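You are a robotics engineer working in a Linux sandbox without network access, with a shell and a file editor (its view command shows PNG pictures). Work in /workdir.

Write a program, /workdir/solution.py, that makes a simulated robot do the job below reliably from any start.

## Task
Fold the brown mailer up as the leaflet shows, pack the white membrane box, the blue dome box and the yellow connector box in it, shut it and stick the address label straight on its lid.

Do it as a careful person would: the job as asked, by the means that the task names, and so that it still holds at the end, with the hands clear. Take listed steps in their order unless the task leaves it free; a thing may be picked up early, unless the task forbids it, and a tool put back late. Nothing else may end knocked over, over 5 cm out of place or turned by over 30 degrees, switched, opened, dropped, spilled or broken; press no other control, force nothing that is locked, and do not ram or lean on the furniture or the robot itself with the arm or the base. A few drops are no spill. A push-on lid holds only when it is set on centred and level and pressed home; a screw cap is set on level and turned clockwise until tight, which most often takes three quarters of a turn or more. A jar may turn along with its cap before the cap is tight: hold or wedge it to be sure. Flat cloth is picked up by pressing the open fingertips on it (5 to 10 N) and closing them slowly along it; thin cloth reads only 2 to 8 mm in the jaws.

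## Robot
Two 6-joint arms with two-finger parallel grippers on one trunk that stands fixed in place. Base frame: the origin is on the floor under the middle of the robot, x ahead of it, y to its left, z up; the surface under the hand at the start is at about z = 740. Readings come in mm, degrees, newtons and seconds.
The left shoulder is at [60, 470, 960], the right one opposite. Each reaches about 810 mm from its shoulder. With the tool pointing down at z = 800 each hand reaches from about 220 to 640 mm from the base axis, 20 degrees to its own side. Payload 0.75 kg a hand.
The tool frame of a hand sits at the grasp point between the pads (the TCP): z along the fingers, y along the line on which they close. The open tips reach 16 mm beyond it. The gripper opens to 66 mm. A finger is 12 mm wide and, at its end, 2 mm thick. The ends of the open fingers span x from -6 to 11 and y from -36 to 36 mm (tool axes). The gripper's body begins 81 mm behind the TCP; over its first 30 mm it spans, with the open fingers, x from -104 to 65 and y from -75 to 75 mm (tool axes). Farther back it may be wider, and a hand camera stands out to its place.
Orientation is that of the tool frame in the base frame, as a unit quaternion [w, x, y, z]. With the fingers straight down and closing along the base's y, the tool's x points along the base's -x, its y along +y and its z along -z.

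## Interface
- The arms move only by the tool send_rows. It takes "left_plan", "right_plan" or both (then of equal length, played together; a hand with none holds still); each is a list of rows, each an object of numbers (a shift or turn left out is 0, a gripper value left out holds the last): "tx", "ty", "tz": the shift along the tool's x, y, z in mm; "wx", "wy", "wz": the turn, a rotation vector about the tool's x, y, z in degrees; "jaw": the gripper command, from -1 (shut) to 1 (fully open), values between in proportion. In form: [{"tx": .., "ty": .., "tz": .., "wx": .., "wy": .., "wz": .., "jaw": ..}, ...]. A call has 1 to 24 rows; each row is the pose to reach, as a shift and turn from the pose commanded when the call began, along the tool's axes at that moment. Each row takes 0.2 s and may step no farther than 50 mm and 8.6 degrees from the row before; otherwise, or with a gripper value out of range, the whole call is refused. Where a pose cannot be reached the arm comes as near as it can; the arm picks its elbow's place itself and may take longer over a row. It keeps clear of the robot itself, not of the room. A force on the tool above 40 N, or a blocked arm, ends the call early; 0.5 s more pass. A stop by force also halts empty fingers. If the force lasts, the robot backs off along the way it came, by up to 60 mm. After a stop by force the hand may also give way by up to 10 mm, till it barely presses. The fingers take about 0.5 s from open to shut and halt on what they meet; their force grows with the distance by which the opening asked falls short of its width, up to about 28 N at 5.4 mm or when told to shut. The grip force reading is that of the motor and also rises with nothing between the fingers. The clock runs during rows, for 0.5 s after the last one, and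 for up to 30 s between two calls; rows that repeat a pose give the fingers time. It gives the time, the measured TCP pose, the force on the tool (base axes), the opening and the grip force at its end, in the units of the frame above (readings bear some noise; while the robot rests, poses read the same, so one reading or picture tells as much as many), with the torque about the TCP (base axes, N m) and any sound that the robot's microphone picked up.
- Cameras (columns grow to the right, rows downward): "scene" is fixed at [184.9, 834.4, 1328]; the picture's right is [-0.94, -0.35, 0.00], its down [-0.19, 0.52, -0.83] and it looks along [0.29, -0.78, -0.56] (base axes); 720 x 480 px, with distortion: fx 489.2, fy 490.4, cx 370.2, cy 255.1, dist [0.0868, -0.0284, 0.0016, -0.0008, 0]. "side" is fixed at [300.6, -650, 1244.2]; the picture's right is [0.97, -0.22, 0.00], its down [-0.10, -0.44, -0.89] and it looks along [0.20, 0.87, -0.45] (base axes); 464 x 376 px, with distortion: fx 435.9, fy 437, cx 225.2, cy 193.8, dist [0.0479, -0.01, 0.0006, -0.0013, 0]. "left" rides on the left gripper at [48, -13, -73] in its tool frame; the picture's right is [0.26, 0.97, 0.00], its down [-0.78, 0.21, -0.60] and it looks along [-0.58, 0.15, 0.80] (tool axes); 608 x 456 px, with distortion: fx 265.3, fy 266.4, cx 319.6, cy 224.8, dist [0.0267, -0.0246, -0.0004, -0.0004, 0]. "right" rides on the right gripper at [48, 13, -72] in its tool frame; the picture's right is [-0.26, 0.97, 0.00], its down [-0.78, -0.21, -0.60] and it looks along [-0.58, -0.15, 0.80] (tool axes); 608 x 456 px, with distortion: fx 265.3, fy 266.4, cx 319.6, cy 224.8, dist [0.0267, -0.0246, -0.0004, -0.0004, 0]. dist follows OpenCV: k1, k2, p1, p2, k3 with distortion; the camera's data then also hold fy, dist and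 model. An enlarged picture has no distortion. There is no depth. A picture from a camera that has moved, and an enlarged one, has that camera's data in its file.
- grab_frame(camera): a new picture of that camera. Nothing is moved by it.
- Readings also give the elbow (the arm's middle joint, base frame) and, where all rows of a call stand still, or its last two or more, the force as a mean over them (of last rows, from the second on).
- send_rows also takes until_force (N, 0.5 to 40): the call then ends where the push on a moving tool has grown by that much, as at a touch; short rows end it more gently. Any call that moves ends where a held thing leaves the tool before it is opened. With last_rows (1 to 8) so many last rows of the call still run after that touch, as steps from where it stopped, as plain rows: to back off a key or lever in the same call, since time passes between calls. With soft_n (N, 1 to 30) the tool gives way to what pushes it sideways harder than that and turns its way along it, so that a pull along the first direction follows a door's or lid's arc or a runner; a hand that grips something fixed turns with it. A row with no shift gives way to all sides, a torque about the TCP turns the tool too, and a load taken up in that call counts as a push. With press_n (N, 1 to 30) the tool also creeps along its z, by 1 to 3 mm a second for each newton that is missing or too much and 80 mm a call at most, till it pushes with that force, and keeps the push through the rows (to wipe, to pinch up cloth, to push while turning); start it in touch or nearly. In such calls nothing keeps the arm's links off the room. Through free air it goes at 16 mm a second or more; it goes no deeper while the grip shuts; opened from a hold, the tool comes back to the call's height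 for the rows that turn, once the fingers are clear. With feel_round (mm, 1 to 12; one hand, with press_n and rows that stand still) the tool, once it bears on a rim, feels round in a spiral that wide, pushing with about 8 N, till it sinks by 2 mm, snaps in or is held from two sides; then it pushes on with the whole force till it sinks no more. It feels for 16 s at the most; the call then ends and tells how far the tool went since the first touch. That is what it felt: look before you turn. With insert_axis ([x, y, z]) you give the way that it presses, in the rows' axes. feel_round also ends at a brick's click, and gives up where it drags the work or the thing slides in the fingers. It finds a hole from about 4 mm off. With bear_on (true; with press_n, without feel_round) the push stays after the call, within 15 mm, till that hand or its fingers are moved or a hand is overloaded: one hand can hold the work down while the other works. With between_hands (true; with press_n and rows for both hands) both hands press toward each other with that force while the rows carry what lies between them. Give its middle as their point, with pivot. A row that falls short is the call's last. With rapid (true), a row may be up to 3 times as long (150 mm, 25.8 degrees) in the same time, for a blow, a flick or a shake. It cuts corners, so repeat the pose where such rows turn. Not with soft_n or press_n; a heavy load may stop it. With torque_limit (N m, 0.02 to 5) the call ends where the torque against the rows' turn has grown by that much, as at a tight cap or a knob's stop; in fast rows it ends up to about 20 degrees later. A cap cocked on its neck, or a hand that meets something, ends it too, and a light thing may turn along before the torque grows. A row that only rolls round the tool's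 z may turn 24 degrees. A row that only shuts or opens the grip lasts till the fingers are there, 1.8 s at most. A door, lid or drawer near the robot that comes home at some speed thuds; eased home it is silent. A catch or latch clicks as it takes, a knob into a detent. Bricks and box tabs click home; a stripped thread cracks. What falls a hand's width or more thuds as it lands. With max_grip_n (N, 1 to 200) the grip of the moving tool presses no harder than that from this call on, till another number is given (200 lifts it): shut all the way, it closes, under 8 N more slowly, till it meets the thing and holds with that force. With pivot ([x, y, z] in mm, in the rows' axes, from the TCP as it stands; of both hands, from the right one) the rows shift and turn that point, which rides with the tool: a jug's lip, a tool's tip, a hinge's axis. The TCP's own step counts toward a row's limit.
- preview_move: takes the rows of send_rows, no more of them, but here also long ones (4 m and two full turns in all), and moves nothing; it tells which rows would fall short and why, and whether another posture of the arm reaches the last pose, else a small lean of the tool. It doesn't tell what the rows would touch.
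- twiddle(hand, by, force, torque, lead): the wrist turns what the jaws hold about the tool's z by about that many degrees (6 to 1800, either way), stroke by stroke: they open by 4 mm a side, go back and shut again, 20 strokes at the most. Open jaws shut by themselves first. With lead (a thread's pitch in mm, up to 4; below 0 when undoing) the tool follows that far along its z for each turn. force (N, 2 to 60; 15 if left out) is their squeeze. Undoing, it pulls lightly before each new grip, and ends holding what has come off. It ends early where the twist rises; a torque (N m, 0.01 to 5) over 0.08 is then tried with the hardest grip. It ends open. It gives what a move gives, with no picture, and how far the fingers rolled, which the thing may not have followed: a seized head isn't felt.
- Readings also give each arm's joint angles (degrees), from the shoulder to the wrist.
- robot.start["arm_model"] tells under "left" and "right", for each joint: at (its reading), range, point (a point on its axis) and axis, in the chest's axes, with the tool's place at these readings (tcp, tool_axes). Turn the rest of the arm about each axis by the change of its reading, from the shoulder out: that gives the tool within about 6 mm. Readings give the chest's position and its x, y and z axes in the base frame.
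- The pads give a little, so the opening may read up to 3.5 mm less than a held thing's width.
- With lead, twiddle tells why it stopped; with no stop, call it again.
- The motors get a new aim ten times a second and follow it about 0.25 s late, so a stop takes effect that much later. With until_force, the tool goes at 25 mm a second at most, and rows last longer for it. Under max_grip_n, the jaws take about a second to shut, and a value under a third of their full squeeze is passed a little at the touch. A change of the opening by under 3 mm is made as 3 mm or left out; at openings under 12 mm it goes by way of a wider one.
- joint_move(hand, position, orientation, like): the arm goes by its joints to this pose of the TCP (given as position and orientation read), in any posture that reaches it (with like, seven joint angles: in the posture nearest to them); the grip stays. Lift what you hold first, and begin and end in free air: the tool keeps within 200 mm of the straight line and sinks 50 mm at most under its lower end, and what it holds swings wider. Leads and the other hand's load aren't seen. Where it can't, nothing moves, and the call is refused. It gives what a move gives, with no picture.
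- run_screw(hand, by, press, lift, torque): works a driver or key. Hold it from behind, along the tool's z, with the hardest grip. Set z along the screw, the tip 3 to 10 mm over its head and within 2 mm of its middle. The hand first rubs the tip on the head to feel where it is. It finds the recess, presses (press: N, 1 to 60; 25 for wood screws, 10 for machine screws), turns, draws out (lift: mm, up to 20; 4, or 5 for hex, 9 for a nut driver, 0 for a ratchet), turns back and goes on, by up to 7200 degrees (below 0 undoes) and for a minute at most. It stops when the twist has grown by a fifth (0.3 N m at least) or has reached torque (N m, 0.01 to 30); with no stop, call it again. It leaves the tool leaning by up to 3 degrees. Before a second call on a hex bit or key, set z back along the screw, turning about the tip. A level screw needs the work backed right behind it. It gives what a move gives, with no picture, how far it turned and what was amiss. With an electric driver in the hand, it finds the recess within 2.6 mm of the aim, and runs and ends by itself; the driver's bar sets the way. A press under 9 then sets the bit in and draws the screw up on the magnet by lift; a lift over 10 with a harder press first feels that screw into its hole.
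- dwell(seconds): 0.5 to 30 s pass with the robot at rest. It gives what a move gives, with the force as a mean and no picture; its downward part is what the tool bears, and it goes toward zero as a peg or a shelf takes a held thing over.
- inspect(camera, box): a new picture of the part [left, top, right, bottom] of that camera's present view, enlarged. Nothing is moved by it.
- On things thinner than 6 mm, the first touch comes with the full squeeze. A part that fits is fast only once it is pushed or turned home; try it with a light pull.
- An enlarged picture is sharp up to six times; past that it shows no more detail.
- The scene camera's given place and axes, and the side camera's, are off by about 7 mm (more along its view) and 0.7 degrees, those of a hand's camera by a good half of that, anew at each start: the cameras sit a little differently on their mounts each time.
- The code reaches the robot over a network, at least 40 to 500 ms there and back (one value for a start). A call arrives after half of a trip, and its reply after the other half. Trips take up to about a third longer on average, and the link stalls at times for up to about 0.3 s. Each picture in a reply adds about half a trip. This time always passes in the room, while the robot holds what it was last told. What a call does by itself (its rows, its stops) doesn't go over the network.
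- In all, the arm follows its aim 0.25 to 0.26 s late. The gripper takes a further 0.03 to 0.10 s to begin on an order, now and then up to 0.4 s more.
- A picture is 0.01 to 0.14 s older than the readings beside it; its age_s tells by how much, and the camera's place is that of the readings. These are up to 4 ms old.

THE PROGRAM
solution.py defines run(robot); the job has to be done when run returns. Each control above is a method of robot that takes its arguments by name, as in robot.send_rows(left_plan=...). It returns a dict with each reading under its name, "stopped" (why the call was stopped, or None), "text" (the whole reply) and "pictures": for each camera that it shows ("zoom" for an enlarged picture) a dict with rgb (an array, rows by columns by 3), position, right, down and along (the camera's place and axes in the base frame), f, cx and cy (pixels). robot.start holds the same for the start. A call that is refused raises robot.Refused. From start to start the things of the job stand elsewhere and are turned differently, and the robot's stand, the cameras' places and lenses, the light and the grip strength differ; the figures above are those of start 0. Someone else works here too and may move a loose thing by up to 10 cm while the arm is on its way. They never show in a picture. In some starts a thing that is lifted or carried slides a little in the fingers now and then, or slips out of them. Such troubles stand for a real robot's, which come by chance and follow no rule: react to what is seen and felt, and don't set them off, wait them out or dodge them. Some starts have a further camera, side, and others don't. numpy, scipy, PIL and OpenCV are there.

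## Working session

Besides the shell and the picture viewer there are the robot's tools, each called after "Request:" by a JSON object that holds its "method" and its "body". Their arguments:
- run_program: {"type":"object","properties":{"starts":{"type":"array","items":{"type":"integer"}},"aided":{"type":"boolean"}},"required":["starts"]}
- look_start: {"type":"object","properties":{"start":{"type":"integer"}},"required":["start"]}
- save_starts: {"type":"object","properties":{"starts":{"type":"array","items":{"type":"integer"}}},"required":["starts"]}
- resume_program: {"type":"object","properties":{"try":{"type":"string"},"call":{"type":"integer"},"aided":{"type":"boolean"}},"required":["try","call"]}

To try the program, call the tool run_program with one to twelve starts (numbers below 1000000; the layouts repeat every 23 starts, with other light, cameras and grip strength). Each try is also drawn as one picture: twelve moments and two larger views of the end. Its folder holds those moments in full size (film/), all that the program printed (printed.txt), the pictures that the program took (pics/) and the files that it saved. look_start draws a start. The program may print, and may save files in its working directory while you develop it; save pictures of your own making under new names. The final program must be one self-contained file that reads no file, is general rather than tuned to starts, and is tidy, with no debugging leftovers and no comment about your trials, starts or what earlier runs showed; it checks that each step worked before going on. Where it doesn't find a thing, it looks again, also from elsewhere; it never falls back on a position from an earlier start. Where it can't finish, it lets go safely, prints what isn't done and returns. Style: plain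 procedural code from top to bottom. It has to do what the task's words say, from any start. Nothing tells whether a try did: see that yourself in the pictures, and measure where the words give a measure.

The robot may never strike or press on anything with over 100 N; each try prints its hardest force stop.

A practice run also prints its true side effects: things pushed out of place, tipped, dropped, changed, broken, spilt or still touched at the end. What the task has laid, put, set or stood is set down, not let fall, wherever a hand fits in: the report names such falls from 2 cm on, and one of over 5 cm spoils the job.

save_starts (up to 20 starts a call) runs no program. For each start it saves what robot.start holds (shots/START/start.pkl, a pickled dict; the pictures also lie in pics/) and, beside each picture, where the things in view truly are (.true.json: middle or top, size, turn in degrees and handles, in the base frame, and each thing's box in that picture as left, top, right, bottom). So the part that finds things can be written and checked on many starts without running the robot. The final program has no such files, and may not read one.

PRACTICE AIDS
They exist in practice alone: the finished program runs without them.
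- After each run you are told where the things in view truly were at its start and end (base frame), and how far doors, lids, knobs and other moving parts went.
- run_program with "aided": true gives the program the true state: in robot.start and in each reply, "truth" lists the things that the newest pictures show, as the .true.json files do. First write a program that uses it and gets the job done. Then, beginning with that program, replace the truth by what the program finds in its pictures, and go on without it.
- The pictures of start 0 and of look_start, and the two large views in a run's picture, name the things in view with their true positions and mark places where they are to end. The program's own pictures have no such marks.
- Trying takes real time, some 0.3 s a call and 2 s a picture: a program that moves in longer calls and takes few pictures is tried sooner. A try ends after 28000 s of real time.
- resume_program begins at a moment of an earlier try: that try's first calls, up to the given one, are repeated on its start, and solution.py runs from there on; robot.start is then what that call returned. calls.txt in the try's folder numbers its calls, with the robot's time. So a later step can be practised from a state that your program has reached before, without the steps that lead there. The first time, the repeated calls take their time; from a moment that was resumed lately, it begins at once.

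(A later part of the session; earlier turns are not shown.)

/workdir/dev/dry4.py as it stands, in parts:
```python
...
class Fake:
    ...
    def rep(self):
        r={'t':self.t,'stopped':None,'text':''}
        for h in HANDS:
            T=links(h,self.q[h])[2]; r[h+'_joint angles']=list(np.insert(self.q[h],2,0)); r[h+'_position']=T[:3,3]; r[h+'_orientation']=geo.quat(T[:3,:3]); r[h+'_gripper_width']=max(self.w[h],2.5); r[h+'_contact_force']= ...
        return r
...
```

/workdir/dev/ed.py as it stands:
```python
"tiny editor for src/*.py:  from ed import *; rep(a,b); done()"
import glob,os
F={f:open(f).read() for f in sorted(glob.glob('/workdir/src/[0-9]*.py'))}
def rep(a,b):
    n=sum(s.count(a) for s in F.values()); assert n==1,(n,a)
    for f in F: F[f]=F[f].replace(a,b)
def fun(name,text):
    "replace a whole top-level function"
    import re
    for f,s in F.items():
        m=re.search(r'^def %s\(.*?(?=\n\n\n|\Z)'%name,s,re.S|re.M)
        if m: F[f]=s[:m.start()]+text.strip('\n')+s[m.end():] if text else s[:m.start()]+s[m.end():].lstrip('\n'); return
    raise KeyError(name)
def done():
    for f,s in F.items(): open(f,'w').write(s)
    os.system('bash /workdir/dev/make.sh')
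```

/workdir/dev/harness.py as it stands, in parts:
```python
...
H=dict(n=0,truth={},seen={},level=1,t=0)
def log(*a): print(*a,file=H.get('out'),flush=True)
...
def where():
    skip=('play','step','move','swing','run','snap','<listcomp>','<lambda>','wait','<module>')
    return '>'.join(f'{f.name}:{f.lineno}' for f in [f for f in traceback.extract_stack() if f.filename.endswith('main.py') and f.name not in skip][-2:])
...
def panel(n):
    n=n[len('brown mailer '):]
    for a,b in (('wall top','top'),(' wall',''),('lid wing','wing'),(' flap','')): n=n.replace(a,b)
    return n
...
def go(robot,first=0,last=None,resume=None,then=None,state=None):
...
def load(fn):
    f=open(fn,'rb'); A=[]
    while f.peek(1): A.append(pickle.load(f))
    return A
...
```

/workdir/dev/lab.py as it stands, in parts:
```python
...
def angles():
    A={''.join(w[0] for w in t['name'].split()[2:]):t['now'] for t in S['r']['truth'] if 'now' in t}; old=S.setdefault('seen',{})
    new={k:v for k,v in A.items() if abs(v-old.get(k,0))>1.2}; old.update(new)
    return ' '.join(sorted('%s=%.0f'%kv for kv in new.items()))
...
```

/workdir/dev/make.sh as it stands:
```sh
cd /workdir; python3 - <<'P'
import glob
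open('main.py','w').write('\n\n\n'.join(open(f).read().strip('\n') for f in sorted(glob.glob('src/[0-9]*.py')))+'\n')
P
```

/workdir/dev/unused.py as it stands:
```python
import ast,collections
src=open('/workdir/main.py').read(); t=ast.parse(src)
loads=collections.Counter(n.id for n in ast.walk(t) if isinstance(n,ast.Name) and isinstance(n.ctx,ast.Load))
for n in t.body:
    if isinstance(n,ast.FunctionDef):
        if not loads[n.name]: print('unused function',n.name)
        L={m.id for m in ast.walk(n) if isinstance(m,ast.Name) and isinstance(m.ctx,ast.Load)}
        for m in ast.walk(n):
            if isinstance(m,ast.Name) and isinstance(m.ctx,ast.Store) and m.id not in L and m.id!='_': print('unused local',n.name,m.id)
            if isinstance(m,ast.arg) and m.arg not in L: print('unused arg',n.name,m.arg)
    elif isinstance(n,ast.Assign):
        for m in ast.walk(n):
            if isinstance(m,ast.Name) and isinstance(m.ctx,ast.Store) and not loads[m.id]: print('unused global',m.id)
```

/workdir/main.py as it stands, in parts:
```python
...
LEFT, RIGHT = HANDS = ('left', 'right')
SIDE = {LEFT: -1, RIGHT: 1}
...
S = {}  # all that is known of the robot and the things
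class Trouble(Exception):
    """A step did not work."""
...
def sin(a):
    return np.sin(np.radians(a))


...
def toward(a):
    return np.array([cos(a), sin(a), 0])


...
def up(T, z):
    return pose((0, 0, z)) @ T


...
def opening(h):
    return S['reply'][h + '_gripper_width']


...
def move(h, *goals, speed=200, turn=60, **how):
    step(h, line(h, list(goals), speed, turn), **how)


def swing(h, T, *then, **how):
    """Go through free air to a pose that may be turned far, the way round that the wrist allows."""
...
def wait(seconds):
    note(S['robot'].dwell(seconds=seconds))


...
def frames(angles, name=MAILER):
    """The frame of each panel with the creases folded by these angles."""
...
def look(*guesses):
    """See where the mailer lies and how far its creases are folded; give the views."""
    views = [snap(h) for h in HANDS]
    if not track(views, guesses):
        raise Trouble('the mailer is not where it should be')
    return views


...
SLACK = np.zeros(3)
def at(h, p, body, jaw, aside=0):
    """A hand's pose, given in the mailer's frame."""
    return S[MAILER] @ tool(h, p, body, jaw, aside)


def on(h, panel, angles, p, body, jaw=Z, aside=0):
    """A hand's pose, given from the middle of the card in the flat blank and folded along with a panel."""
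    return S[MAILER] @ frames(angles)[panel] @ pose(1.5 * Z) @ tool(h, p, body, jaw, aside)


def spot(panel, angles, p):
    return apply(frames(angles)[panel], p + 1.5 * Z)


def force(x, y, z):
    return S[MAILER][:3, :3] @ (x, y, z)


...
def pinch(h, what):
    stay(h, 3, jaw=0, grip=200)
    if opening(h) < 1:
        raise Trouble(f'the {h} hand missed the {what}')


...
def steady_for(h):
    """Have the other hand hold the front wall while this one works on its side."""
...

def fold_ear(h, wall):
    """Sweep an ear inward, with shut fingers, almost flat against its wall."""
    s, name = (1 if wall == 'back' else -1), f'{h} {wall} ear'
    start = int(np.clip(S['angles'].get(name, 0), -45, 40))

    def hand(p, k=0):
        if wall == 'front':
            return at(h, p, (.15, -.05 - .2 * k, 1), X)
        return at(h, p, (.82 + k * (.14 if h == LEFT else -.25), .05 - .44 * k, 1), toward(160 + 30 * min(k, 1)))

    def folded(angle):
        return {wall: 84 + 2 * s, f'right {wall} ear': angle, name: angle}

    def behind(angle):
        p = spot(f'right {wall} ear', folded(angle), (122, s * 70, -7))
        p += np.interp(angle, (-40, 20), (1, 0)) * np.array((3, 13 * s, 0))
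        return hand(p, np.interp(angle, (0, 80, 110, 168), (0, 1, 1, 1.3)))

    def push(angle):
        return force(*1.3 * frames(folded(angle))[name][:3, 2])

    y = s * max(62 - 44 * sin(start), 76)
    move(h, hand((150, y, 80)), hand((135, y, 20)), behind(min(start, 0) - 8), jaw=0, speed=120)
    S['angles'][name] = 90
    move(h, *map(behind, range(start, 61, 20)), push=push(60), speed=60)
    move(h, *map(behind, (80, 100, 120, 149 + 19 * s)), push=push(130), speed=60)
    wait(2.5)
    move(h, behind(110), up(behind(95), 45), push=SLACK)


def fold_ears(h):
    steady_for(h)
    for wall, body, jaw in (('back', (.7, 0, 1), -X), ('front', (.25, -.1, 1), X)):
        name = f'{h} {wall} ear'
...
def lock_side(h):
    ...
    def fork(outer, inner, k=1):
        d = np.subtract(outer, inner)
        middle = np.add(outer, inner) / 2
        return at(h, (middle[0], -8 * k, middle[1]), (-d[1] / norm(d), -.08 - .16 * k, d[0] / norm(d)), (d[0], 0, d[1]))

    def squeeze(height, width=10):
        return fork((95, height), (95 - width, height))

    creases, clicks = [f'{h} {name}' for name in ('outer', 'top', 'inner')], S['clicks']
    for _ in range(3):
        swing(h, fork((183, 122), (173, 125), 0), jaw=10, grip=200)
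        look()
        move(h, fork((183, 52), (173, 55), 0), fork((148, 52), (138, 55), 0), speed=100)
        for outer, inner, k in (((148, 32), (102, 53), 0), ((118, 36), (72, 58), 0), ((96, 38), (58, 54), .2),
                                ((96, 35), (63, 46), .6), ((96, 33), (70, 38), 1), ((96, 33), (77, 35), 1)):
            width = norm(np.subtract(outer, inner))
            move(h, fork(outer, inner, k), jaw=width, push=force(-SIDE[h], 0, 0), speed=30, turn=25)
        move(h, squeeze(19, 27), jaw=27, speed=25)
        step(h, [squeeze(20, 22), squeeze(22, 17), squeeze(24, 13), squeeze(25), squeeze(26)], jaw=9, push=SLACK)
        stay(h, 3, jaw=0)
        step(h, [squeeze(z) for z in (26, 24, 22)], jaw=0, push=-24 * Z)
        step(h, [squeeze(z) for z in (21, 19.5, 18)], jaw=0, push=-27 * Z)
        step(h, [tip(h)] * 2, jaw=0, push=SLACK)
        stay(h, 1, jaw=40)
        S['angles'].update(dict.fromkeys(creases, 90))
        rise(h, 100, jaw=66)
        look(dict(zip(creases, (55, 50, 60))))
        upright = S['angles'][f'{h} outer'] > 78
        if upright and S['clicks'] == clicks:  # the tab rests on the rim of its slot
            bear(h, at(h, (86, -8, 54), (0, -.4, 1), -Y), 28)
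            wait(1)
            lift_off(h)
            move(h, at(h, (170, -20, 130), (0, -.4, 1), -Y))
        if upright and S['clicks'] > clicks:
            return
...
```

```bash
cd /workdir; sed -n 640,1000p src/3_job.py; grep -n "def look" -A32 src/2_sight.py
```

```text
        lid, angle = {key: S['angles'][key] for key in ('back', 'lid')}, S['angles'][name]
        if angle > 75:
            return
        swing(h, beside(h))
        if angle < 45:
            swing(h, back(held(angle), 50))
            move(h, held(angle), speed=100)
            stay(h, 3, jaw=0)
            move(h, *map(held, np.linspace(angle, 105, 5)[1:]))
            wait(2)
            move(h, held(80), held(58))
            stay(h, jaw=24)
            move(h, back(held(58), 45))
        S['angles'][name] = 91
        swing(h, back(crimp(125, 23), 30), jaw=35)
        move(h, crimp(125, 23))
        for x, inside, outside in ((85, 23, 12), (68, 21, 12), (60, 14, 8)):
            move(h, crimp(x, inside, outside), jaw=inside + outside, speed=40, push=force(-SIDE[h], 0, 0))
        step(h, [crimp(60, 5, 2)] * 4, jaw=4, push=SLACK)
        move(h, crimp(70, 23), jaw=35, speed=30)
        move(h, back(crimp(110, 23), 30))
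    raise Trouble(f'the {name} does not stay folded')


def right_wing():
    clamp(LEFT, -20)
    fold_wing(RIGHT)
    swing(RIGHT, at(RIGHT, (130, -40, 150), (0, -.3, 1), X))
    unclamp(LEFT)


def left_wing():
    swing(LEFT, at(LEFT, (150, -20, 170), (.2, -.15, 1), X))
    clamp(RIGHT)
    bring(RIGHT, 368, 60)
    fold_wing(LEFT)


def fold_tuck():
    """Fold the tuck flap forward while leaning the lid back, out of the way of the packing."""
    def held(lid, tuck, out=14):
        return on(LEFT, 'tuck', {'back': wall, 'lid': lid, 'tuck': tuck}, (40, 191 + out, 0), (.2, 1, 0))

    swing(LEFT, up(beside(LEFT), 70), jaw=44)
    clamp(RIGHT)
    bring(RIGHT, 367, 110)
    for _ in range(3):
        look({'lid': 0, 'tuck': 15})
        wall, lid, tuck = (S['angles'][name] for name in ('back', 'lid', 'tuck'))
        if lid < -25 and tuck > 45:
            unclamp(RIGHT)
            stand_by()
            return
        move(LEFT, held(lid, tuck / 2, 65), jaw=44)
        move(LEFT, held(lid, tuck / 2), speed=100)
        stay(LEFT, 3, jaw=0)
        S['angles'].update(lid=-36, tuck=60)
        move(LEFT, held(-14, 25), held(-30, 50), turn=40, speed=60, push=force(0, 1.5, -2))
        move(LEFT, held(-48, 80), held(-66, 110), turn=40, speed=60)
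        wait(4)
        move(LEFT, held(-50, 85), held(-36, 60), push=SLACK)
        stay(LEFT, jaw=30)
        move(LEFT, held(-36, 60, 70), up(beside(LEFT), 70))
    raise Trouble('the tuck flap does not stay folded')


def place_of(name):
    """Where a thing lies in the mailer's frame, seen from above."""
    return (inv(S[MAILER]) @ S[name])[:2, 3]


def carry_in(name, x, y, z):
    """Pick a box up and set it down at its place in the mailer."""
    def hand(x, y, z):
        return at(LEFT, (-x, y, z), Z, -Y if name == WHITE else X)

    pick(name)
    rise(LEFT, 28)
    swing(LEFT, hand(-190, -10, 36))
    look()
    if holds(name):
        move(LEFT, hand(-180, -8, 80), hand(x, -8, 80), hand(x, y, 68), speed=150)
    if holds(name):
        move(LEFT, hand(x, y, max(z + 6.5, 14)), speed=50)  # the fingers fit no lower between the walls
        stay(LEFT, 3, jaw=SHAPES[name]['width'] + 7)
        move(LEFT, hand(x, y, 68), hand(x, -10, 85), speed=120)
    S['taken'].clear()


def shove(name, x, z):
    """Push a box that has fallen short off the left wall and on to its place; the right hand backs the mailer."""
    def hand(x, z):
        return at(LEFT, (-x, -8, z), (max(x / 230, -.35), -.22, 1), X)

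    def backing(x, z):
        return at(RIGHT, (x, -8, z), (.7, 0, 1), Y)

    end = x - SHAPES[name]['length' if name == WHITE else 'width'] / 2 - 3
    swing(LEFT, hand(-160, 130))
    swing(RIGHT, backing(170, 150), backing(115, 40), backing(99, 24), jaw=0)
    move(LEFT, hand(-160, 56), jaw=0)
    move(LEFT, hand(-70, 56), hand(-81, 56), hand(-81, z + 9), speed=50)
    move(LEFT, hand(-67, z + 9), speed=20)
    if tip(LEFT)[2, 3] < TABLE + z + 13:  # the finger is behind the box, not on it
        move(LEFT, hand(end, z + 9), speed=50)
    rise(LEFT, 80 - z)
    swing(RIGHT, backing(170, 150))
    stand_by()


def outside(name):
    return (abs(place_of(name)) > (100, 55)).any()


def pack(name, x, y, z):
    on_table = outside(name)
    for leeway in (11, 14, 17, 20, 22, 22):  # a box that has tumbled in may lie a little beside its place
        if on_table:
            carry_in(name, x, y, z)
        else:
            shove(name, x, z)
        swing(LEFT, at(LEFT, (80, -20, 120), (.1, -.1, 1), -Y), jaw=66)
        view = look()[0]
        view['log'] += .18  # the walls shade the inside
        if locate(name, [view], TABLE + z, S[MAILER]) and (abs(place_of(name) - (x, y)) < (leeway, 24)).all():
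            return
        on_table = locate(name, survey(), TABLE) and outside(name)
    raise Trouble(f'the {name} does not get into the mailer')


def tuck_in():
    """Bend the tuck flap in between the fingers and carry the lid forward until the flap is behind the front wall.

    The flap is bent no farther than need be: its spring is what keeps the lid shut.
    """
    def crimp(y, inside, outside, tilt):
        return on(LEFT, 'lid', lid, (35, y, inside), (.2, 1, tilt), Z, (inside + outside) / 2)

    def ridge(angle):
        angles = {'back': 90, 'lid': angle, 'tuck': 118}
        a = spot('lid', angles, (33, 191 - np.interp(angle, (-30, 40), (16, 28)), -1.5))
        d = spot('tuck', angles, (33, 217, -1.5)) - a
        return at(LEFT, a + d / 2, (.2, unit(d)[2], -unit(d)[1]), d), norm(d)

    swing(LEFT, up(beside(LEFT), 60), grip=200)
    clamp(RIGHT)
    bring(RIGHT, 364, 100, -79)
    look()
    lid = {name: S['angles'][name] for name in ('back', 'lid')}
    swing(LEFT, back(crimp(228, 8, 28, .55), 25), crimp(228, 8, 28, .55), jaw=36)
    for y, inside, outside, tilt in ((211, 20, 18, .45), (194, 25, 18, .3), (179, 25, 16, .2)):
        move(LEFT, crimp(y, inside, outside, tilt), jaw=inside + outside, speed=40, push=force(0, -1, -2))
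    for angle in (-20, 0):
        T, width = ridge(angle)
        move(LEFT, T, jaw=width, speed=30, push=-4 * Z)
    unclamp(RIGHT)
    stand_by()
    S['angles'].update(lid=75, tuck=95)
    for part in ((15, 30), (45, 58), (66, 72)):
        move(LEFT, *[ridge(angle)[0] for angle in part], speed=40, turn=35, push=-2 * Z)
    move(LEFT, on_lid(74, 25, 33), jaw=33, speed=30, turn=30)
    move(LEFT, on_lid(77, 8), jaw=36, speed=30, turn=30)


def on_lid(angle, tilt=0, width=36):
    p = spot('lid', {'back': 90, 'lid': angle}, (30, 163, -1.5))
    return at(LEFT, p, (.1, -sin(tilt), cos(tilt)), -Y, -width / 2)


def check_lid():
    swing(LEFT, at(LEFT, (220, 0, 90), (.4, 0, 1), -Y), jaw=66)
    look({'lid': 55}, {'lid': 75})
    if S['angles']['lid'] < 82:
        raise Trouble('the lid springs open')


def shut():
    if S['angles']['lid'] < 10:
        tuck_in()
    elif S['angles']['lid'] > 64:
        swing(LEFT, up(on_lid(70), 60), on_lid(70), jaw=36)
    else:
        raise Trouble('the tuck flap has missed the front wall')
    move(LEFT, on_lid(82), on_lid(91), speed=30, turn=30)
    stay(LEFT, 3, push=-18 * Z)
    S['angles'].update(lid=90, tuck=90)
    wait(3)
    lift_off(LEFT)
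    check_lid()


# ---------------------------------------------------------------- the label

def nip(slope, skew):
    """The right hand's pose on the free corner of a label."""
    return pose((29.5 - slope / 10, -13.5, .3), rot(y=-slope)) @ tool(RIGHT, np.zeros(3), toward(skew), Z)


def reach_for_label():
    """Bring the right hand over the label at a slant that its wrist allows; give the way to peel it, and the slant."""
    slants = [(24, -15), (34, -15), (45, -15), (56, -15), (56, 8), (60, 20)]  # ever farther from the robot's trunk
    if S[LABEL][0, 3] > 380 and heading(S[LABEL][:, 0]) > -108:
        slants = [(48, -30), (56, -15)] + slants  # clear of the shelf beside the table
    swing(RIGHT, overhead(RIGHT), jaw=28, grip=200)
    for slope, skew in slants:
        start = 20 * toward(1.6 * skew)
        way = [S[LABEL] @ pose(p) @ nip(slope, skew)
               for p in (start + 70 * Z, start + slope / 4 * Z, (0, 0, 0), (-3, -4, 22), (-10, -10, 55))]
        if all(abs(q[3]) < 160 and q[4] > 12 for q in [inverse(RIGHT, T) for T in way]):
            swing(RIGHT, up(way[0], 20))
            if possible(RIGHT, [pose((-6, 0, -5)) @ T for T in way]):
                return way, slope, skew
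    raise Trouble('the label is out of reach')


def take_label():
    """Peel the label off its feeder, and give the hand's pose in the label's frame."""
    swing(RIGHT, overhead(RIGHT), jaw=66)
    swing(RIGHT, vantage(RIGHT, S[LABEL][:3, 3], 0, 60, 190))
    if not locate(LABEL, [snap(RIGHT)], FEEDER, S[LABEL]):
        find(LABEL, FEEDER)
    (above, before, there, lifted, free), slope, skew = reach_for_label()
    move(RIGHT, above, before)
    move(RIGHT, there, speed=40)
    step(RIGHT, [up(there, z) for z in (1, 2, slope / 7, slope / 4)], jaw=0)  # its bend has to clear the feeder
    S['taken'][RIGHT] = S['goal'][RIGHT]
    move(RIGHT, lifted, speed=20)
    move(RIGHT, free, speed=30)
    rise(RIGHT, 40)
    return pose(-2.5 * X) @ nip(0, skew)


def grip_seen(grip):
    """The right hand's pose in the label's frame, as the left camera shows it."""
    view = snap(LEFT)
    fits = [fit([view], LABEL, tip(RIGHT) @ inv(grip) @ pose(shift), {}, (8, 8, 2, 4, 6, 15), {}, (30, 20, 12, 6, 4, 3))
            for shift in corners((0, -14, 14), (0, -12, 12), (0,))]
    found = max(fits, key=lambda found: min(found['share'], .9))
    if found['share'] < .6:
        raise Trouble('the label is not in the hand')
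    return inv(found['pose']) @ tip(RIGHT)


def lay_label():
    """Set the label's far end on the lid, lower the rest, and hold it down while the right hand lets go."""
    def holder(slope, z=0):
        return S[MAILER] @ pose((22 - 38, 0, 51 + z), rot(y=-slope)) @ pose((38, 0, 0)) @ grip

    if not outside(LABEL):
        return
    grip, slope = take_label(), 24
    swing(RIGHT, holder(slope, 85))
    swing(LEFT, at(LEFT, (90, 0, 150), (.45, 0, 1), -X), jaw=66)
    look()
    move(RIGHT, holder(slope, 24))
    for z in (14, 8):
        grip = grip_seen(grip)
        slope = np.clip(26 + np.degrees(grip[2, 2]), 10, 36)
        move(RIGHT, holder(slope, z), speed=40, turn=30)
    move(RIGHT, *[pose(holder(k)[:3, 3], holder(slope)[:3, :3]) for k in np.linspace(slope, 5, 4)], speed=20)
    bear(LEFT, at(LEFT, (0, 0, 52), (.4, 0, 1), -X), 14)
    S.update({LABEL: S[MAILER] @ pose((22, 0, 51))}, holder=LEFT, taken={})
    T, away = up(S['goal'][RIGHT], 4), S['goal'][RIGHT][:3, 2] * (-1, -1, 0)
    move(RIGHT, T, jaw=12, speed=10)
    move(RIGHT, pose(40 * away + 3 * Z) @ T, speed=20)
    move(RIGHT, pose(100 * away + 50 * Z) @ T)
    lift_off(LEFT)


def press_label():
    """Press the label's corners down, and see that it lies straight and the lid is still shut."""
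    for y in (12, -12):
        bear(LEFT, at(LEFT, (-22, y, 52), Z, -X), 13, 52)
        lift_off(LEFT)
    check_lid()
    if not (locate(LABEL, [snap(LEFT)], TABLE + 51, S[MAILER]) and (abs(place_of(LABEL)) < (44, 24)).all()):
        raise Trouble('the label is not on the lid')
    if abs(wrap(heading(S[LABEL][:, 0]) - heading(S[MAILER][:, 0]), 180)) > 5:
        raise Trouble('the label is askew')


# ---------------------------------------------------------------- the job

STEPS = [('find the things', take_stock),
         ('make room', clear_table),
         ('lay the blank ready', lay_ready),
         ('raise its edges', raise_edges),
         ('fold the back wall up', back_wall),
         ('fold the front wall up and the right ears in', fold_ears, RIGHT),
         ('crease the right side', crease_side, RIGHT),
         ('fold the left ears in', fold_ears, LEFT),
         ('crease the left side', crease_side, LEFT),
         ('lock the left side', left_side),
         ('lock the right side', right_side),
         ('fold the right wing', right_wing),
         ('fold the left wing', left_wing),
         ('fold the tuck flap', fold_tuck),
         ('pack the white box', pack, WHITE, -18, 0, 3),
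         ('pack the blue box', pack, BLUE, 11, 7, 19),
         ('pack the yellow box', pack, YELLOW, -41, 6, 19),
         ('shut the lid', shut),
         ('lay the label on the lid', lay_label),
         ('press it on', press_label)]


def begin(robot):
    S.clear()
    S.update(robot=robot, reply=robot.start, adrift=set(HANDS), command={}, grey={}, angles={},
             holder=None, taken={}, clicks=0)
    for key, size in (('offset', 6), ('mount', 6), ('bloom', 1), ('way', 6), ('push', 3)):
        S[key] = {h: np.zeros(size) for h in HANDS}
    S['goal'] = {h: tip(h) for h in HANDS}
    S['camera'] = {h: inv(tip(h)) @ stated(robot.start['pictures'][h]) for h in HANDS}


def stand_clear():
    """Put back what is carried, let go of the mailer and lift both hands away."""
    for h in sorted(HANDS, key=lambda h: h == S['holder']):
        with suppress(Trouble):
            if h in S['taken']:
                rise(h, max(S['taken'][h][2, 3] + 90 - S['goal'][h][2, 3], 0))
                swing(h, up(S['taken'][h], 90))
                move(h, S['taken'][h], speed=60)
        with suppress(Trouble):
            stay(h, 1, push=SLACK)
            move(h, back(S['goal'][h], 5), jaw=opening(h) + 20, speed=10, grip=200)
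            move(h, back(S['goal'][h], 50), speed=100)
            rise(h, max(TABLE + 230 - S['goal'][h][2, 3], 0))
        with suppress(Trouble):
            swing(h, overhead(h, 330, 330), jaw=66)
    S.update(holder=None, taken={})


def carry_out(do, arguments):
    """Do a step, starting it afresh after trouble; give the trouble that remains, if any."""
    for attempt in range(3):
        try:
            if attempt and do is not take_stock:
                look_afresh()
            return do(*arguments)
        except (Trouble, S['robot'].Refused) as error:
            trouble = error
            stand_clear()
    return trouble


def run(robot):
    begin(robot)
    for number, (_, do, *arguments) in enumerate(STEPS):
        trouble = carry_out(do, arguments)
        if trouble:
            print(f'Gave up: {trouble}. Not done:', ', '.join(what for what, *_ in STEPS[number:]))
            return
    stand_clear()431:def look(*guesses):
432-    """See where the mailer lies and how far its creases are folded; give the views."""
433-    views = [snap(h) for h in HANDS]
434-    if not track(views, guesses):
435-        raise Trouble('the mailer is not where it should be')
436-    return views
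437-
438-
439:def look_afresh():
440-    """Find the mailer from high above, however its creases may stand."""
441-    guesses = [{name: angle} for name in S['angles'] for angle in (0, 45, 90)]
442-    for bearing in (0, 25, -25):
443-        for h in HANDS:
444-            swing(h, vantage(h, S[MAILER][:3, 3], SIDE[h] * (25 + bearing), 250, 380), jaw=66)
445-        views = [snap(h) for h in HANDS]
446-        if track(views, guesses) and track(views, guesses):
447-            return
448-    raise Trouble('the mailer is nowhere to be seen')
```

```bash
cd /workdir; cat dev/ears.py; grep -n "def move" -B2 -A22 src/1_arm.py; grep -n "def swing" -A40 src/1_arm.py; grep -n "def track" -A36 src/2_sight.py
```

```text
from harness import *
import geo,itertools
M=SHAPES[MAILER]; names=list(M['panels'])
RAIL=geo.hull(geo.box((-25,20),(-75,75),(-79,-96)))
def rim(n): return M['rim'][M['part']==names.index(n)]+(0,0,1.5)
def gap(P,hl): return (P@hl['eq'][:,:3].T+hl['eq'][:,3]).max(1).min()
def table(h,hand,show=False,radius=122):
    W=np.concatenate([apply(frames({'back':b})[n],rim(n)) for b in (85,90,95,100) for n in (h+' wing','lid')]); W0=np.concatenate([apply(frames({'back':84})[n],rim(n)) for n in (h+' wing','lid')]); I=apply(frames({h+' inner':47})[h+' inner'],rim(h+' inner'))
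    parts={**geo.BODY,"rail":RAIL,'cam':geo.CAM[h],'f1':geo.FING[1],'f2':geo.FING[-1]}; R=[]
    for angle in (-43,-15,5,25,35,45,55,65,80,100,120,140,168):
        p=spot('right back ear',{'back':86,'right back ear':angle},(radius,70,-7)); p+=np.interp(angle,(-40,20),(1,0))*np.array((3,13,0))
        T=hand(h,p+np.interp(angle,(0,30,80,120),(0,1,1,0))*np.array((2,4,-3)),angle); C=T@inv(TIP)
        g={k:gap(apply(inv(C),W if 20<angle<=100 else W0),v) for k,v in parts.items()}; gi=min(gap(apply(inv(C),I),v) for v in parts.values())
        q=inverse(h,(flat(364,132,-90) if h==RIGHT else flat(380,40,-79))@T); low=min(apply(C,v['V'])[:,2].min() for k,v in parts.items() if k[0]!='f')
        k=min(g,key=g.get); R.append((g[k] if 20<angle<=140 else 99,gi,low,abs(q[4])))
        if show: print(angle,f0(p),k,'%.0f'%g[k],'inner %.0f low %.0f'%(gi,low),'q',f0(q))
    return np.min(R,0)
def make(a,b,c,ly=.44,j0=160,lx=.25):
    def hand(h,p,angle):
        e=np.interp(angle,(110,168),(0,.3)); k1=np.interp(angle,a,(0,1))+e; k2=np.interp(angle,b,(0,1))+e; k3=np.interp(angle,c,(0,1))
        return tool(h,p,(.82+k2*(.14 if h==LEFT else -lx),.05-ly*k1,1),toward(j0+(190-j0)*k3))
    return hand
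if __name__=='__main__':
    print(table(RIGHT,make((0,80),(0,80),(0,80)),True)); print('left',table(LEFT,make((0,80),(0,80),(0,80))))
    O=[]
    for a,b,c in itertools.product(((0,80),(0,45),(-15,25)),((0,80),(25,80),(45,100),(80,120)),((0,80),(45,100),(80,120))):
        O.append((table(RIGHT,make(a,b,c)),a,b,c))
    for o in sorted(O,key=lambda o:-o[0][0])[:22]: print(*o,'left',table(LEFT,make(*o[1:])))
290-
291-
292:def move(h, *goals, speed=200, turn=60, **how):
293-    step(h, line(h, list(goals), speed, turn), **how)
294-
295-
296-def swing(h, T, *then, **how):
297-    """Go through free air to a pose that may be turned far, the way round that the wrist allows."""
298-    if h in S['adrift']:
299-        anchor(h)
300-    A = S['goal'][h]
301-    a, b = inverse(h, A, joints(h)), inverse(h, T)
302-    way = [pose((A + f * (T - A))[:3, 3], forward(h, a + f * (b - a))[:3, :3]) for f in np.arange(1, 13) / 12]
303-    move(h, *way, *then, speed=250, turn=100, **how)
304-
305-
306-def wait(seconds):
307-    note(S['robot'].dwell(seconds=seconds))
296:def swing(h, T, *then, **how):
297-    """Go through free air to a pose that may be turned far, the way round that the wrist allows."""
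298-    if h in S['adrift']:
299-        anchor(h)
300-    A = S['goal'][h]
301-    a, b = inverse(h, A, joints(h)), inverse(h, T)
302-    way = [pose((A + f * (T - A))[:3, 3], forward(h, a + f * (b - a))[:3, :3]) for f in np.arange(1, 13) / 12]
303-    move(h, *way, *then, speed=250, turn=100, **how)
304-
305-
306-def wait(seconds):
307-    note(S['robot'].dwell(seconds=seconds))
410:def track(views, guesses):
411-    """Update the mailer's pose and creases from the views; each guess names creases that may stand otherwise."""
412-    def attempt(T, guess, leeways=(24, 16, 10, 6, 4, 3)):
413-        found = fit(views, MAILER, T, {**S['angles'], **guess}, (20, 20, .5, .3, .3, 6), loose, leeways)
414-        return dict(found, score=found['share'] * (found['hits'] > 30) - .02 * bool(guess))
415-
416-    def best(attempts):
417-        return max(attempts, key=lambda found: found['score'])
418-
419-    loose = {name: 25 if any(name in guess for guess in guesses) else 5 for name in S['angles']}
420-    found = best(attempt(S[MAILER], guess) for guess in ({}, *guesses))
421-    if found['score'] < .65:
422-        shifts = corners((-70, 0, 70), (-70, 0, 70), (-12, 12))
423-        moved = best(attempt(S[MAILER] @ flat(*shift, 0), {}, (50, 40, 30, 20, 10, 5)) for shift in shifts)
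424-        found = best(attempt(level(moved['pose'], TABLE), guess) for guess in ({}, *guesses))
425-    if found['score'] < .65:
426-        return False
427-    S[MAILER], S['angles'] = level(found['pose'], TABLE), found['angles']
428-    return True
429-
430-
431-def look(*guesses):
432-    """See where the mailer lies and how far its creases are folded; give the views."""
433-    views = [snap(h) for h in HANDS]
434-    if not track(views, guesses):
435-        raise Trouble('the mailer is not where it should be')
436-    return views
437-
438-
439-def look_afresh():
440-    """Find the mailer from high above, however its creases may stand."""
441-    guesses = [{name: angle} for name in S['angles'] for angle in (0, 45, 90)]
442-    for bearing in (0, 25, -25):
443-        for h in HANDS:
444-            swing(h, vantage(h, S[MAILER][:3, 3], SIDE[h] * (25 + bearing), 250, 380), jaw=66)
445-        views = [snap(h) for h in HANDS]
446-        if track(views, guesses) and track(views, guesses):
```

```bash
cd /workdir; grep -E "crease_side|== crease|change_hands|right_walls" runs/122_start82/full.txt | cut -c1-170 | head -70
```

```text
== crease the right side #296 492s cpu 18
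#297 495 crease_side:1255>send:234 r170,-10,100 e-1,-1,-0 w66/0  rfe=92
#298 496 crease_side:1256>send:234 r170,-11,10 e-0,-2,-0 w66/0 
#299 498 crease_side:1257>send:234 r152,-6,13 e2,2,2 w2/24 F-4,-7,5 361,139,741,-88,0 ri=78 rt=4
#300 501 crease_side:1260>send:234 r99,-6,69 e2,2,-0 w2/24 F-3,-8,-2 361,139,742,-88,0 ri=3 ro=86 rt=-2
#301 503 crease_side:1262>send:234 r143,-7,58 e0,1,-2 w50/0 361,139,741,-88,0 ri=28 ro=41 rt=1
#302 504 crease_side:1263>send:234 r136,-7,37 e-0,1,1 w50/0 
#303 506 crease_side:1264>send:234 r101,-6,47 e0,2,1 w14/1  ri=23 ro=76
#305 510 crease_side:1266>send:234 r125,-13,37 e-5,-5,4 w5/24 F-4,-3,6 359,137,741,-89,0 ro=53 rt=43
#306 512 crease_side:1267>send:234 r144,-8,6 e3,0,-2 w2/24 F-5,-9,4 360,138,741,-88,0 ro=4 rt=92
#307 516 carry_out:1738>crease_side:1268 361,139,741,-88,0
#308 518 crease_side:1269>send:234 r98,-6,52 e2,2,-1 w2/24 F-3,-9,-2 361,139,742,-88,0 ri=4 ro=86 rt=11
#309 521 carry_out:1738>crease_side:1270 
#310 522 crease_side:1272>send:234 r126,-6,40 e0,2,-0 w2/24 361,139,741,-88,0 ro=50 rt=36
#311 524 crease_side:1273>send:234 r123,-7,48 e-1,1,2 w40/0  ri=19 ro=46
#312 525 crease_side:1274>send:234 r125,-8,115 e-1,-0,0 w40/0 
#313 529 change_hands:1173>send:234 r42,-47,154 e-3,1,3 w66/0 
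#315 change_hands:1174 LOOK 0.93/51 was -0.3,1.7,-0.0 is -0.3,0.6,0.0 li=41+5 ri=19-5
#316 532 change_hands:1175>send:234 r44,-49,72 e-1,-1,1 w40/0 
#317 533 change_hands:1176>send:234 r44,-49,7 e-1,-1,0 w40/0 
#322 540 change_hands:1179>send:234 l-169,-60,151 e1,0,1 w30/0 
#323 543 change_hands:1181>send:234 r43,-48,7 e-2,0,-0 w2/24 377,45,742,-78,1
#324 544 change_hands:1182>send:234 r45,-49,6 e-0,-1,-1 w2/25 F-1,0,15 376,42,741,-78,0
#327 change_hands:1185 LOOK 0.97/151 was -0.5,1.3,-0.8 is 0.2,-1.8,-0.6 rbe=93+18 rfe=91-6
== crease the left side #347 582s cpu 20
#348 585 crease_side:1255>send:234 l-170,-10,99 e0,-0,-1 w66/0 
#349 586 crease_side:1256>send:234 l-171,-11,10 e-0,-1,-0 w66/0 
#350 588 crease_side:1257>send:234 l-151,-8,12 e-1,-0,0 w2/24 F-5,5,7  li=78 lt=4
#351 591 crease_side:1260>send:234 l-98,-9,68 e0,-1,-1 w2/24 377,42,742,-79,0 li=3 lo=86 lt=-3
#352 593 crease_side:1262>send:234 l-142,-8,60 e1,0,1 w50/0 377,42,741,-79,0 li=26 lo=41 lt=1
#353 595 crease_side:1263>send:234 l-136,-8,38 e1,0,-1 w50/0 
#354 596 crease_side:1264>send:234 l-101,-7,47 e0,1,-1 w14/1  li=23 lo=75
#356 600 crease_side:1266>send:234 l-130,-8,33 e1,0,-0 w3/24  li=6 lo=42 lt=55
#357 602 crease_side:1267>send:234 l-142,-8,7 e-1,0,-1 w3/24  li=4 lo=5 lt=96
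#358 606 carry_out:1738>crease_side:1268 
#359 608 crease_side:1269>send:234 l-97,-8,51 e-1,0,-2 w2/24  li=2 lo=85 lt=13
#360 611 carry_out:1738>crease_side:1270 
#361 612 crease_side:1272>send:234 l-126,-8,40 e1,0,-0 w2/24 F5,-4,-4 377,42,742,-79,0 lo=50 lt=36
#362 614 crease_side:1273>send:234 l-122,-8,48 e1,0,1 w40/0 376,42,741,-78,0 li=15 lo=45
#363 615 crease_side:1274>send:234 l-124,-10,116 e1,-2,1 w40/0 
#364 617 right_walls:1285>send:234 l-129,0,216 e1,0,1 w0/18 
#365 619 right_walls:1286>send:234 l-64,112,161 e1,-1,0 w0/18 
#366 620 right_walls:1287>send:234 l-64,53,173 e1,1,0 w0/18  back=91
#367 622 right_walls:1288>send:234 l-147,2,217 e3,2,2 w0/19 
#368 623 right_walls:1289>send:234 r43,-49,5 e0,-0,-1 w2/25 F-1,-1,15  front=88
```

```bash
cd /workdir; cat > tmp/e.py <<'EOF'
from ed import *
fun('fold_ear','''
def fold_ear(h, wall):
    """Sweep an ear inward, with shut fingers, almost flat against its wall."""
    s, name = (1 if wall == 'back' else -1), f'{h} {wall} ear'
    start = np.clip(S['angles'].get(name, 0), -45, -35 if wall == 'back' else 0)

    def hand(p, angle=0):
        def lean(full_at):
            return np.interp(angle, (0, full_at, 110, 168), (0, 1, 1, 1.3))

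        if wall == 'front':
            return at(h, p, (.15, -.05 - .2 * lean(80), 1), X)
        body = (.82 + lean(70) * (.14 if h == LEFT else -.25), .05 - .44 * lean(55), 1)  # clear of the lid's wing
        return at(h, p, body, toward(160 + 30 * min(lean(55), 1)))

    def folded(angle):
        return {wall: 84 + 2 * s, f'right {wall} ear': angle, name: angle}

    def behind(angle):
        p = spot(f'right {wall} ear', folded(angle), (123 + s, s * 70, -7))
        return hand(p + np.interp(angle, (-40, 20), (1, 0)) * np.array((3, 13 * s, 0)), angle)

    def push(angle):
        return force(*1.3 * frames(folded(angle))[name][:3, 2])

    y = s * max(62 - 44 * sin(start), 76)
    move(h, hand((150, y, 80)), hand((135, y, 20)), behind(start - 8), jaw=0, speed=120)
    S['angles'][name] = 90
    move(h, *map(behind, np.linspace(start, 55, 5)), push=push(60), speed=60, turn=40)
    move(h, *map(behind, (70, 85, 100, 120, 149 + 19 * s)), push=push(130), speed=60)
    wait(2.5)
    move(h, behind(110), up(behind(95), 45), push=SLACK)
''')
fun('crease_side','''
def side(h, outer=0, top=0, inner=0):
    """The angles of a side wall's three creases."""
    return {f'{h} outer': outer, f'{h} top': top, f'{h} inner': inner}


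def crease_side(h):
    """Break the creases of a side wall, the one at its top most of all."""
    def hand(outer, top, inner, out, off=0):
        return on(h, f'{h} inner', side(h, outer, top, inner), (149 + out, -8, off), (1, -.2, 0), -Z)

    steady_for(h)
    inward = force(-SIDE[h], 0, 0)
    for deep in (-10.3 - .8 * SIDE[h], -8.5, -7):  # a grip that reaches over the top crease keeps it from breaking
        if S['angles'].get(f'{h} outer', 0) < 25:
            T = at(h, (203, -8, 4), (.2, -.2, 1), X, 33)
            swing(h, up(T, 90), jaw=66, grip=200)
            move(h, T)
            move(h, hand(0, 0, 82, 10), jaw=0, speed=18)
            if opening(h) < 1:
                raise Trouble(f'the {h} hand missed the side flap')
            move(h, hand(20, 0, 65, 12), hand(45, 0, 42, 12), hand(70, 0, 18, 12), hand(86, 0, 0, 12),
                 speed=50, push=1.5 * inward)
        else:
            swing(h, hand(76, 0, 0, 85, -26), hand(76, 0, 0, 25, -26), jaw=66, grip=200)
        move(h, hand(76, 0, 0, 12, -34), jaw=50, push=SLACK, speed=60)
        move(h, hand(76, 0, 0, deep, -34), speed=50)
        move(h, hand(76, 0, 0, deep, -10), hand(80, 0, 0, deep), jaw=14, speed=40, push=inward)
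        pinch(h, 'side wall')
        way = [hand(outer, top, 0, max(out, deep)) for outer, top, out in
               ((72, 15, -9.8), (60, 30, -8.8), (40, 56, -6.8), (25, 74, -5.8), (12, 88, -4.8), (4, 97, -3.8))]
        move(h, *way[:3], speed=50, push=-2 * inward - 2 * Z)
        move(h, *way[3:], speed=50, push=-3 * Z)
        wait(3)
        move(h, hand(30, 68, 0, -4), hand(55, 42, 0, -4), hand(86, 12, 0, -4), speed=70, push=1.5 * inward)
        wait(2)
        S['angles'].update(side(h, 47, 38, 18))
        move(h, hand(70, 22, 0, -4), hand(48, 40, 0, -4), push=SLACK, speed=80)
        move(h, hand(48, 40, 0, 2, 3), jaw=40, speed=20)
        move(h, hand(48, 40, 0, 70, 3))
        swing(h, at(h, (45, -48, 150), (.25, -.14, 1), Y), jaw=66)
        look(side(h, 45, 3, 22), side(h, 45, 20, 20))
        if sum(S['angles'][name] for name in side(h)) > 86:
            S['angles'].update(side(h, 47, 38, 18))
            return
    raise Trouble(f'the {h} side wall does not crease')
''')
rep("""    creases, clicks = [f'{h} {name}' for name in ('outer', 'top', 'inner')], S['clicks']
""","""    clicks = S['clicks']
""")
rep("S['angles'].update(dict.fromkeys(creases, 90))","S['angles'].update(side(h, 90, 90, 90))")
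rep("look(dict(zip(creases, (55, 50, 60))))","look(side(h, 55, 50, 60))")
rep("'lid': angle, 'tuck': 118}","'lid': angle, 'tuck': 122}")
done()
EOF
dev/py /workdir/tmp/e.py; awk 'length>120' main.py; python3 dev/unused.py; grep -n "\bside\b" main.py | grep -v "side(" | cut -c1-140; grep -n "^SIDE" main.py; ls shots | tr '\n' ' '; timeout 300 dev/py /workdir/dev/dry4.py "[12,0]" 5 10 2>&1 | cut -c1-200
```

```text
unused function run
916:    """Put a box down at the side, within reach and clear of the folding."""
1125:        if wall > 141:  # the ears, which meet the side flaps, yield slowly
1189:    """Have the other hand hold the front wall while this one works on its side."""
1250:    """The angles of a side wall's three creases."""
1255:    """Break the creases of a side wall, the one at its top most of all."""
1268:                raise Trouble(f'the {h} hand missed the side flap')
1276:        pinch(h, 'side wall')
1293:    raise Trouble(f'the {h} side wall does not crease')
1313:    """Roll a side wall over the ears between the open fingers, then squeeze it and push its tab home."""
1349:    raise Trouble(f'the {h} side wall does not lock')
1353:    """Hold the mailer down by a locked side wall."""
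1360:    pinch(h, 'side wall')
1707:         ('crease the right side', crease_side, RIGHT),
1709:         ('crease the left side', crease_side, LEFT),
1710:         ('lock the left side', left_side),
1711:         ('lock the right side', right_side),
16:SIDE = {LEFT: -1, RIGHT: 1}
0 1 10 1000 1001 1002 1003 1004 1005 1006 1007 1008 1009 1010 1011 1012 1013 1014 1015 1016 1017 1018 1019 1020 1021 1022 1023 1024 1025 1026 1027 1028 1029 1030 1031 1032 1033 1034 1035 1036 1037 1038 1039 11 12 13 14 15 16 17 18 19 2 20 21 22 23 24 25 26 27 28 29 3 30 31 32 33 34 35 36 37 38 39 4 5 6 69 7 72 8 9 92 12 | seize:1040>send:234 | left rail-left wing 20
12 | front_wall:1164>send:234 | left rail-left wing 5
12 | fold_ear:1224>send:234 | right cam-right wing 11
12 | fold_ear:1226>send:234 | right rail-right wing 10 | right joint-[55 41 92 10 11 30.] 12
12 | fold_ear:1227>send:234 | right d405-tuck -1
12 | crease_side:1275>send:234 | right cam-right wing 20
12 | pinch:821>send:234 | right cam-right wing 20
12 | crease_side:1279>send:234 | right cam-right wing 18
12 | crease_side:1280>send:234 | right cam-right wing 15
12 | crease_side:1282>send:234 | right cam-tuck 16
12 | crease_side:1285>send:234 | right cam-right wing 19
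12 | change_hands:1176>send:234 | hands cam-cam 20 | right rail-right inner 15
12 | pinch:821>send:234 | hands cam-cam 20 | right rail-right inner 15
12 | let_go:1149>send:234 | hands cam-cam 20 | right rail-right inner 15
12 | let_go:1150>send:234 | hands cam-cam 18 | right rail-right inner 15
12 | let_go:1151>send:234 | right rail-right inner 15
12 | change_hands:1179>send:234 | right rail-right inner 15
12 | change_hands:1181>send:234 | right d405-right inner 11
12 | change_hands:1182>send:234 | right rail-right inner 14
12 | peer:1155>send:234 | right rail-right inner 14
12 | fold_ears:1240>send:234 | right rail-right inner 14
12 | fold_ear:1224>send:234 | left cam-left wing 11 | right rail-right inner 14
12 | fold_ear:1226>send:234 | left rail-left wing 14 | right rail-right inner 14
12 | fold_ear:1227>send:234 | left rail-left inner 4 | right rail-right inner 14
12 | fold_ear:1229>send:234 | right rail-right inner 14
12 | fold_ears:1242>send:234 | right rail-right inner 14
12 | fold_ears:1243>send:234 | right rail-right inner 14
12 | fold_ear:1227>send:234 | hands rail-cam 16
12 | crease_side:1264>send:234 | right rail-right inner 14
12 | crease_side:1265>send:234 | left d405-platform 21 | right rail-right inner 14
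12 | crease_side:1266>send:234 | right rail-right inner 14
12 | crease_side:1269>send:234 | right rail-right inner 14
12 | crease_side:1273>send:234 | right rail-right inner 14
12 | crease_side:1274>send:234 | right rail-right inner 14
12 | crease_side:1275>send:234 | left cam-left wing 20 | right rail-right inner 14
12 | pinch:821>send:234 | left cam-left wing 20
12 | crease_side:1279>send:234 | left cam-left wing 17 | right rail-right inner 14
12 | crease_side:1280>send:234 | left cam-left wing 15 | right rail-right inner 14
12 | crease_side:1282>send:234 | hands rail-cam 18 | left cam-tuck 16 | right rail-right inner 14
12 | crease_side:1285>send:234 | left cam-left wing 19 | right rail-right inner 14
12 | crease_side:1286>send:234 | right rail-right inner 14
12 | crease_side:1287>send:234 | right rail-right inner 14
12 | crease_side:1288>send:234 | right rail-right inner 14
12 | right_walls:1304>send:234 | right rail-right inner 14
12 | right_walls:1305>send:234 | right rail-right inner 14
12 | right_walls:1306>send:234 | right rail-right inner 14
12 | right_walls:1307>send:234 | right rail-right inner 14
12 | right_walls:1308>send:234 | right motor-right inner 14
12 | lock_side:1324>send:234 | right motor-right inner 14
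12 | lock_side:1326>send:234 | right motor-right inner 14
12 | lock_side:1330>send:234 | right motor-right inner 14
12 | lock_side:1330>send:234 | left cam-left wing 13
12 | lock_side:1330>send:234 | left cam-left wing 7
12 | lock_side:1331>send:234 | hands rail-cam 10 | left rail-left inner 11 | right motor-right inner 14
12 | lock_side:1332>send:234 | hands rail-cam 12 | left rail-left inner 12 | right motor-right inner 14
12 | lock_side:1333>send:234 | hands rail-cam 20 | left cam-left wing 15 | right motor-right inner 14
12 | lock_side:1334>send:234 | hands rail-cam 17 | left rail-left inner 13 | right motor-right inner 14
12 | lock_side:1335>send:234 | hands rail-cam 16 | left rail-left inner 10 | right motor-right inner 14
12 | lock_side:1336>send:234 | hands rail-cam 18 | left rail-left inner 1 | right motor-right inner 14
12 | lock_side:1337>send:234 | hands rail-cam 17 | left rail-left inner 10 | right motor-right inner 14
12 | lock_side:1339>send:234 | left cam-lid 14 | right motor-right inner 14
12 | bear:794>send:234 | left rail-tuck 10 | right motor-right inner 14
12 | bear:795>send:234 | left rail-tuck 11 | right motor-right inner 14
12 | bear:796>send:234 | left rail-tuck 13 | right motor-right inner 14
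12 | lift_off:800>send:234 | left rail-tuck 10 | right motor-right inner 14
12 | lift_off:801>send:234 | right motor-right inner 14
12 | lock_side:1346>send:234 | right motor-right inner 14
12 | let_go:1149>send:234 | right motor-right inner 14
12 | let_go:1151>send:234 | right rail-tuck 13
12 time 406
0 | fold_ear:1224>send:234 | right d405-feeder 9
0 time 380
```

```bash
cd /workdir; cat > tmp/e.py <<'EOF'
from ed import *
rep("""                raise Trouble(f'the {h} hand missed the side flap')
""","""                raise Trouble(f'the {h} hand missed the side flap')
            S['angles'].update(side(h, 41, 0, 27))
""")
done()
EOF
dev/py /workdir/tmp/e.py; python3 - <<'EOF'
import pickle
for s in (0,23,92,69,13,36,14,37,4,5,6,7,8,9,10,11):
    r=pickle.load(open(f'/workdir/shots/{s}/start.pkl','rb')); print(s,s%23,r['left_position'],round(r['pictures']['left']['f'],2))
EOF
cat dev/drops.py; grep -n "def line" -A22 src/1_arm.py
```

```text
0 0 [389.2, 330.9, 1064.7] 265.3
23 0 [317.8, 363.4, 1027.4] 265.3
92 0 [360.0, 348.2, 1041.9] 265.3
69 0 [365.0, 434.2, 1074.1] 265.3
13 13 [390.1, 436.6, 1061.4] 265.3
36 13 [345.7, 452.3, 1019.9] 265.3
14 14 [368.9, 194.9, 974.7] 265.3
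37 14 [359.3, 212.8, 1016.4] 265.3
4 4 [409.9, 339.3, 976.8] 265.3
5 5 [352.2, 224.6, 1073.6] 265.3
6 6 [362.2, 208.2, 1003.0] 265.3
7 7 [369.7, 193.5, 1010.8] 265.3
8 8 [299.9, 342.6, 1079.9] 265.3
9 9 [309.1, 172.1, 1070.6] 265.3
10 10 [351.7, 224.9, 1071.0] 265.3
11 11 [444.0, 300.3, 975.7] 265.3
import sys
sys.path.insert(0,'/workdir/dev')
from harness import *
def run(robot):
    H['limit']=1500
    rng=np.random.default_rng(int(abs(robot.start['left_position'][0]*10)))
    todo={b:rng.random()<p for b,p in ((WHITE,.3),(BLUE,.3),(YELLOW,.3))}
    _move=main.move
    def move_(h,*goals,**k):
        fr=sys._getframe(1)
        if fr.f_code.co_name=='carry_in' and len(goals)==3 and todo.pop(fr.f_locals['name'],0):
            name=fr.f_locals['name']; x=rng.uniform(-125,fr.f_locals['x']-12); w=SHAPES[name]['width']
            _move(h,goals[0],fr.f_locals['hand'](x,-8,80),speed=150); stay(h,2,jaw=w+8); stay(h,2,jaw=w-12)
            m,b=H['truth'].get(MAILER),H['truth'].get(name)
            log('DROP',name,'%.0f'%x,f0([*apply(inv(flat(m[0],m[1],m[3])),b[:3]),wrap(b[3]-m[3],180),b[4]]) if m and b else b)
            goals=goals[1:]
        _move(h,*goals,**k)
    main.move=move_
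    go(robot)
277:def line(h, goals, speed=200, turn=60):
278-    """Poses, one a row, that lead through the goals at the given speeds."""
279-    goals = [S['goal'][h]] + goals
280-    times = np.cumsum([0] + [span(A, B, speed, turn) + 1e-6 for A, B in zip(goals, goals[1:])])
281-    n = int(np.ceil(times[-1] / .2))
282-    places = np.interp(np.arange(1, n + 1) / n * times[-1], times, np.arange(len(goals))) - 1e-9
283-    return [mix(goals[int(a)], goals[int(a) + 1], a % 1) for a in places]
284-
285-
286-def step(h, path, jaw=None, push=None, grip=None):
287-    """Play a path with one hand."""
288-    play({h: path}, {} if jaw is None else {h: jaw}, {} if push is None else {h: push},
289-         **({'max_grip_n': grip} if grip else {}))
290-
291-
292-def move(h, *goals, speed=200, turn=60, **how):
293-    step(h, line(h, list(goals), speed, turn), **how)
294-
295-
296-def swing(h, T, *then, **how):
297-    """Go through free air to a pose that may be turned far, the way round that the wrist allows."""
298-    if h in S['adrift']:
299-        anchor(h)
```

```bash
cd /workdir; cat > dev/deep.py <<'EOF'
import sys
sys.path.insert(0,'/workdir/dev')
from harness import *
def run(robot):
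    H['limit']=1400
    x=round(robot.start['left_position'][0]*10)
    mode=0 if x==3600 else (x+round(robot.start['left_position'][1]*10))%5
    _on,_look=main.on,main.look; done=set()
    def on_(h,panel,angles,p,*a,**k):
        if panel.endswith('inner') and h not in done and mode==(1 if h==RIGHT else 2) and p[0]<146 and angles.get(h+' outer',0)>0 and 'crease_side' in where(): p=(p[0]-4.5,*p[1:])
        return _on(h,panel,angles,p,*a,**k)
    def look_(*g):
        v=_look(*g); fr=sys._getframe(1)
        if fr.f_code.co_name=='crease_side':
            h=fr.f_locals['h']; log('CHECK mode',mode,h,'sum %.0f'%sum(S['angles'][n] for n in side(h)),[H['seen'].get(n) for n in side(h)])
            if mode==3 and h not in done: S['angles'].update(side(h,45,10,22))
            done.add(h)
        return v
    main.on,main.look=on_,look_
    go(robot)
EOF
cp dev/deep.py solution.py; cp main.py dev/main123.py
```

```text
(no output)
```

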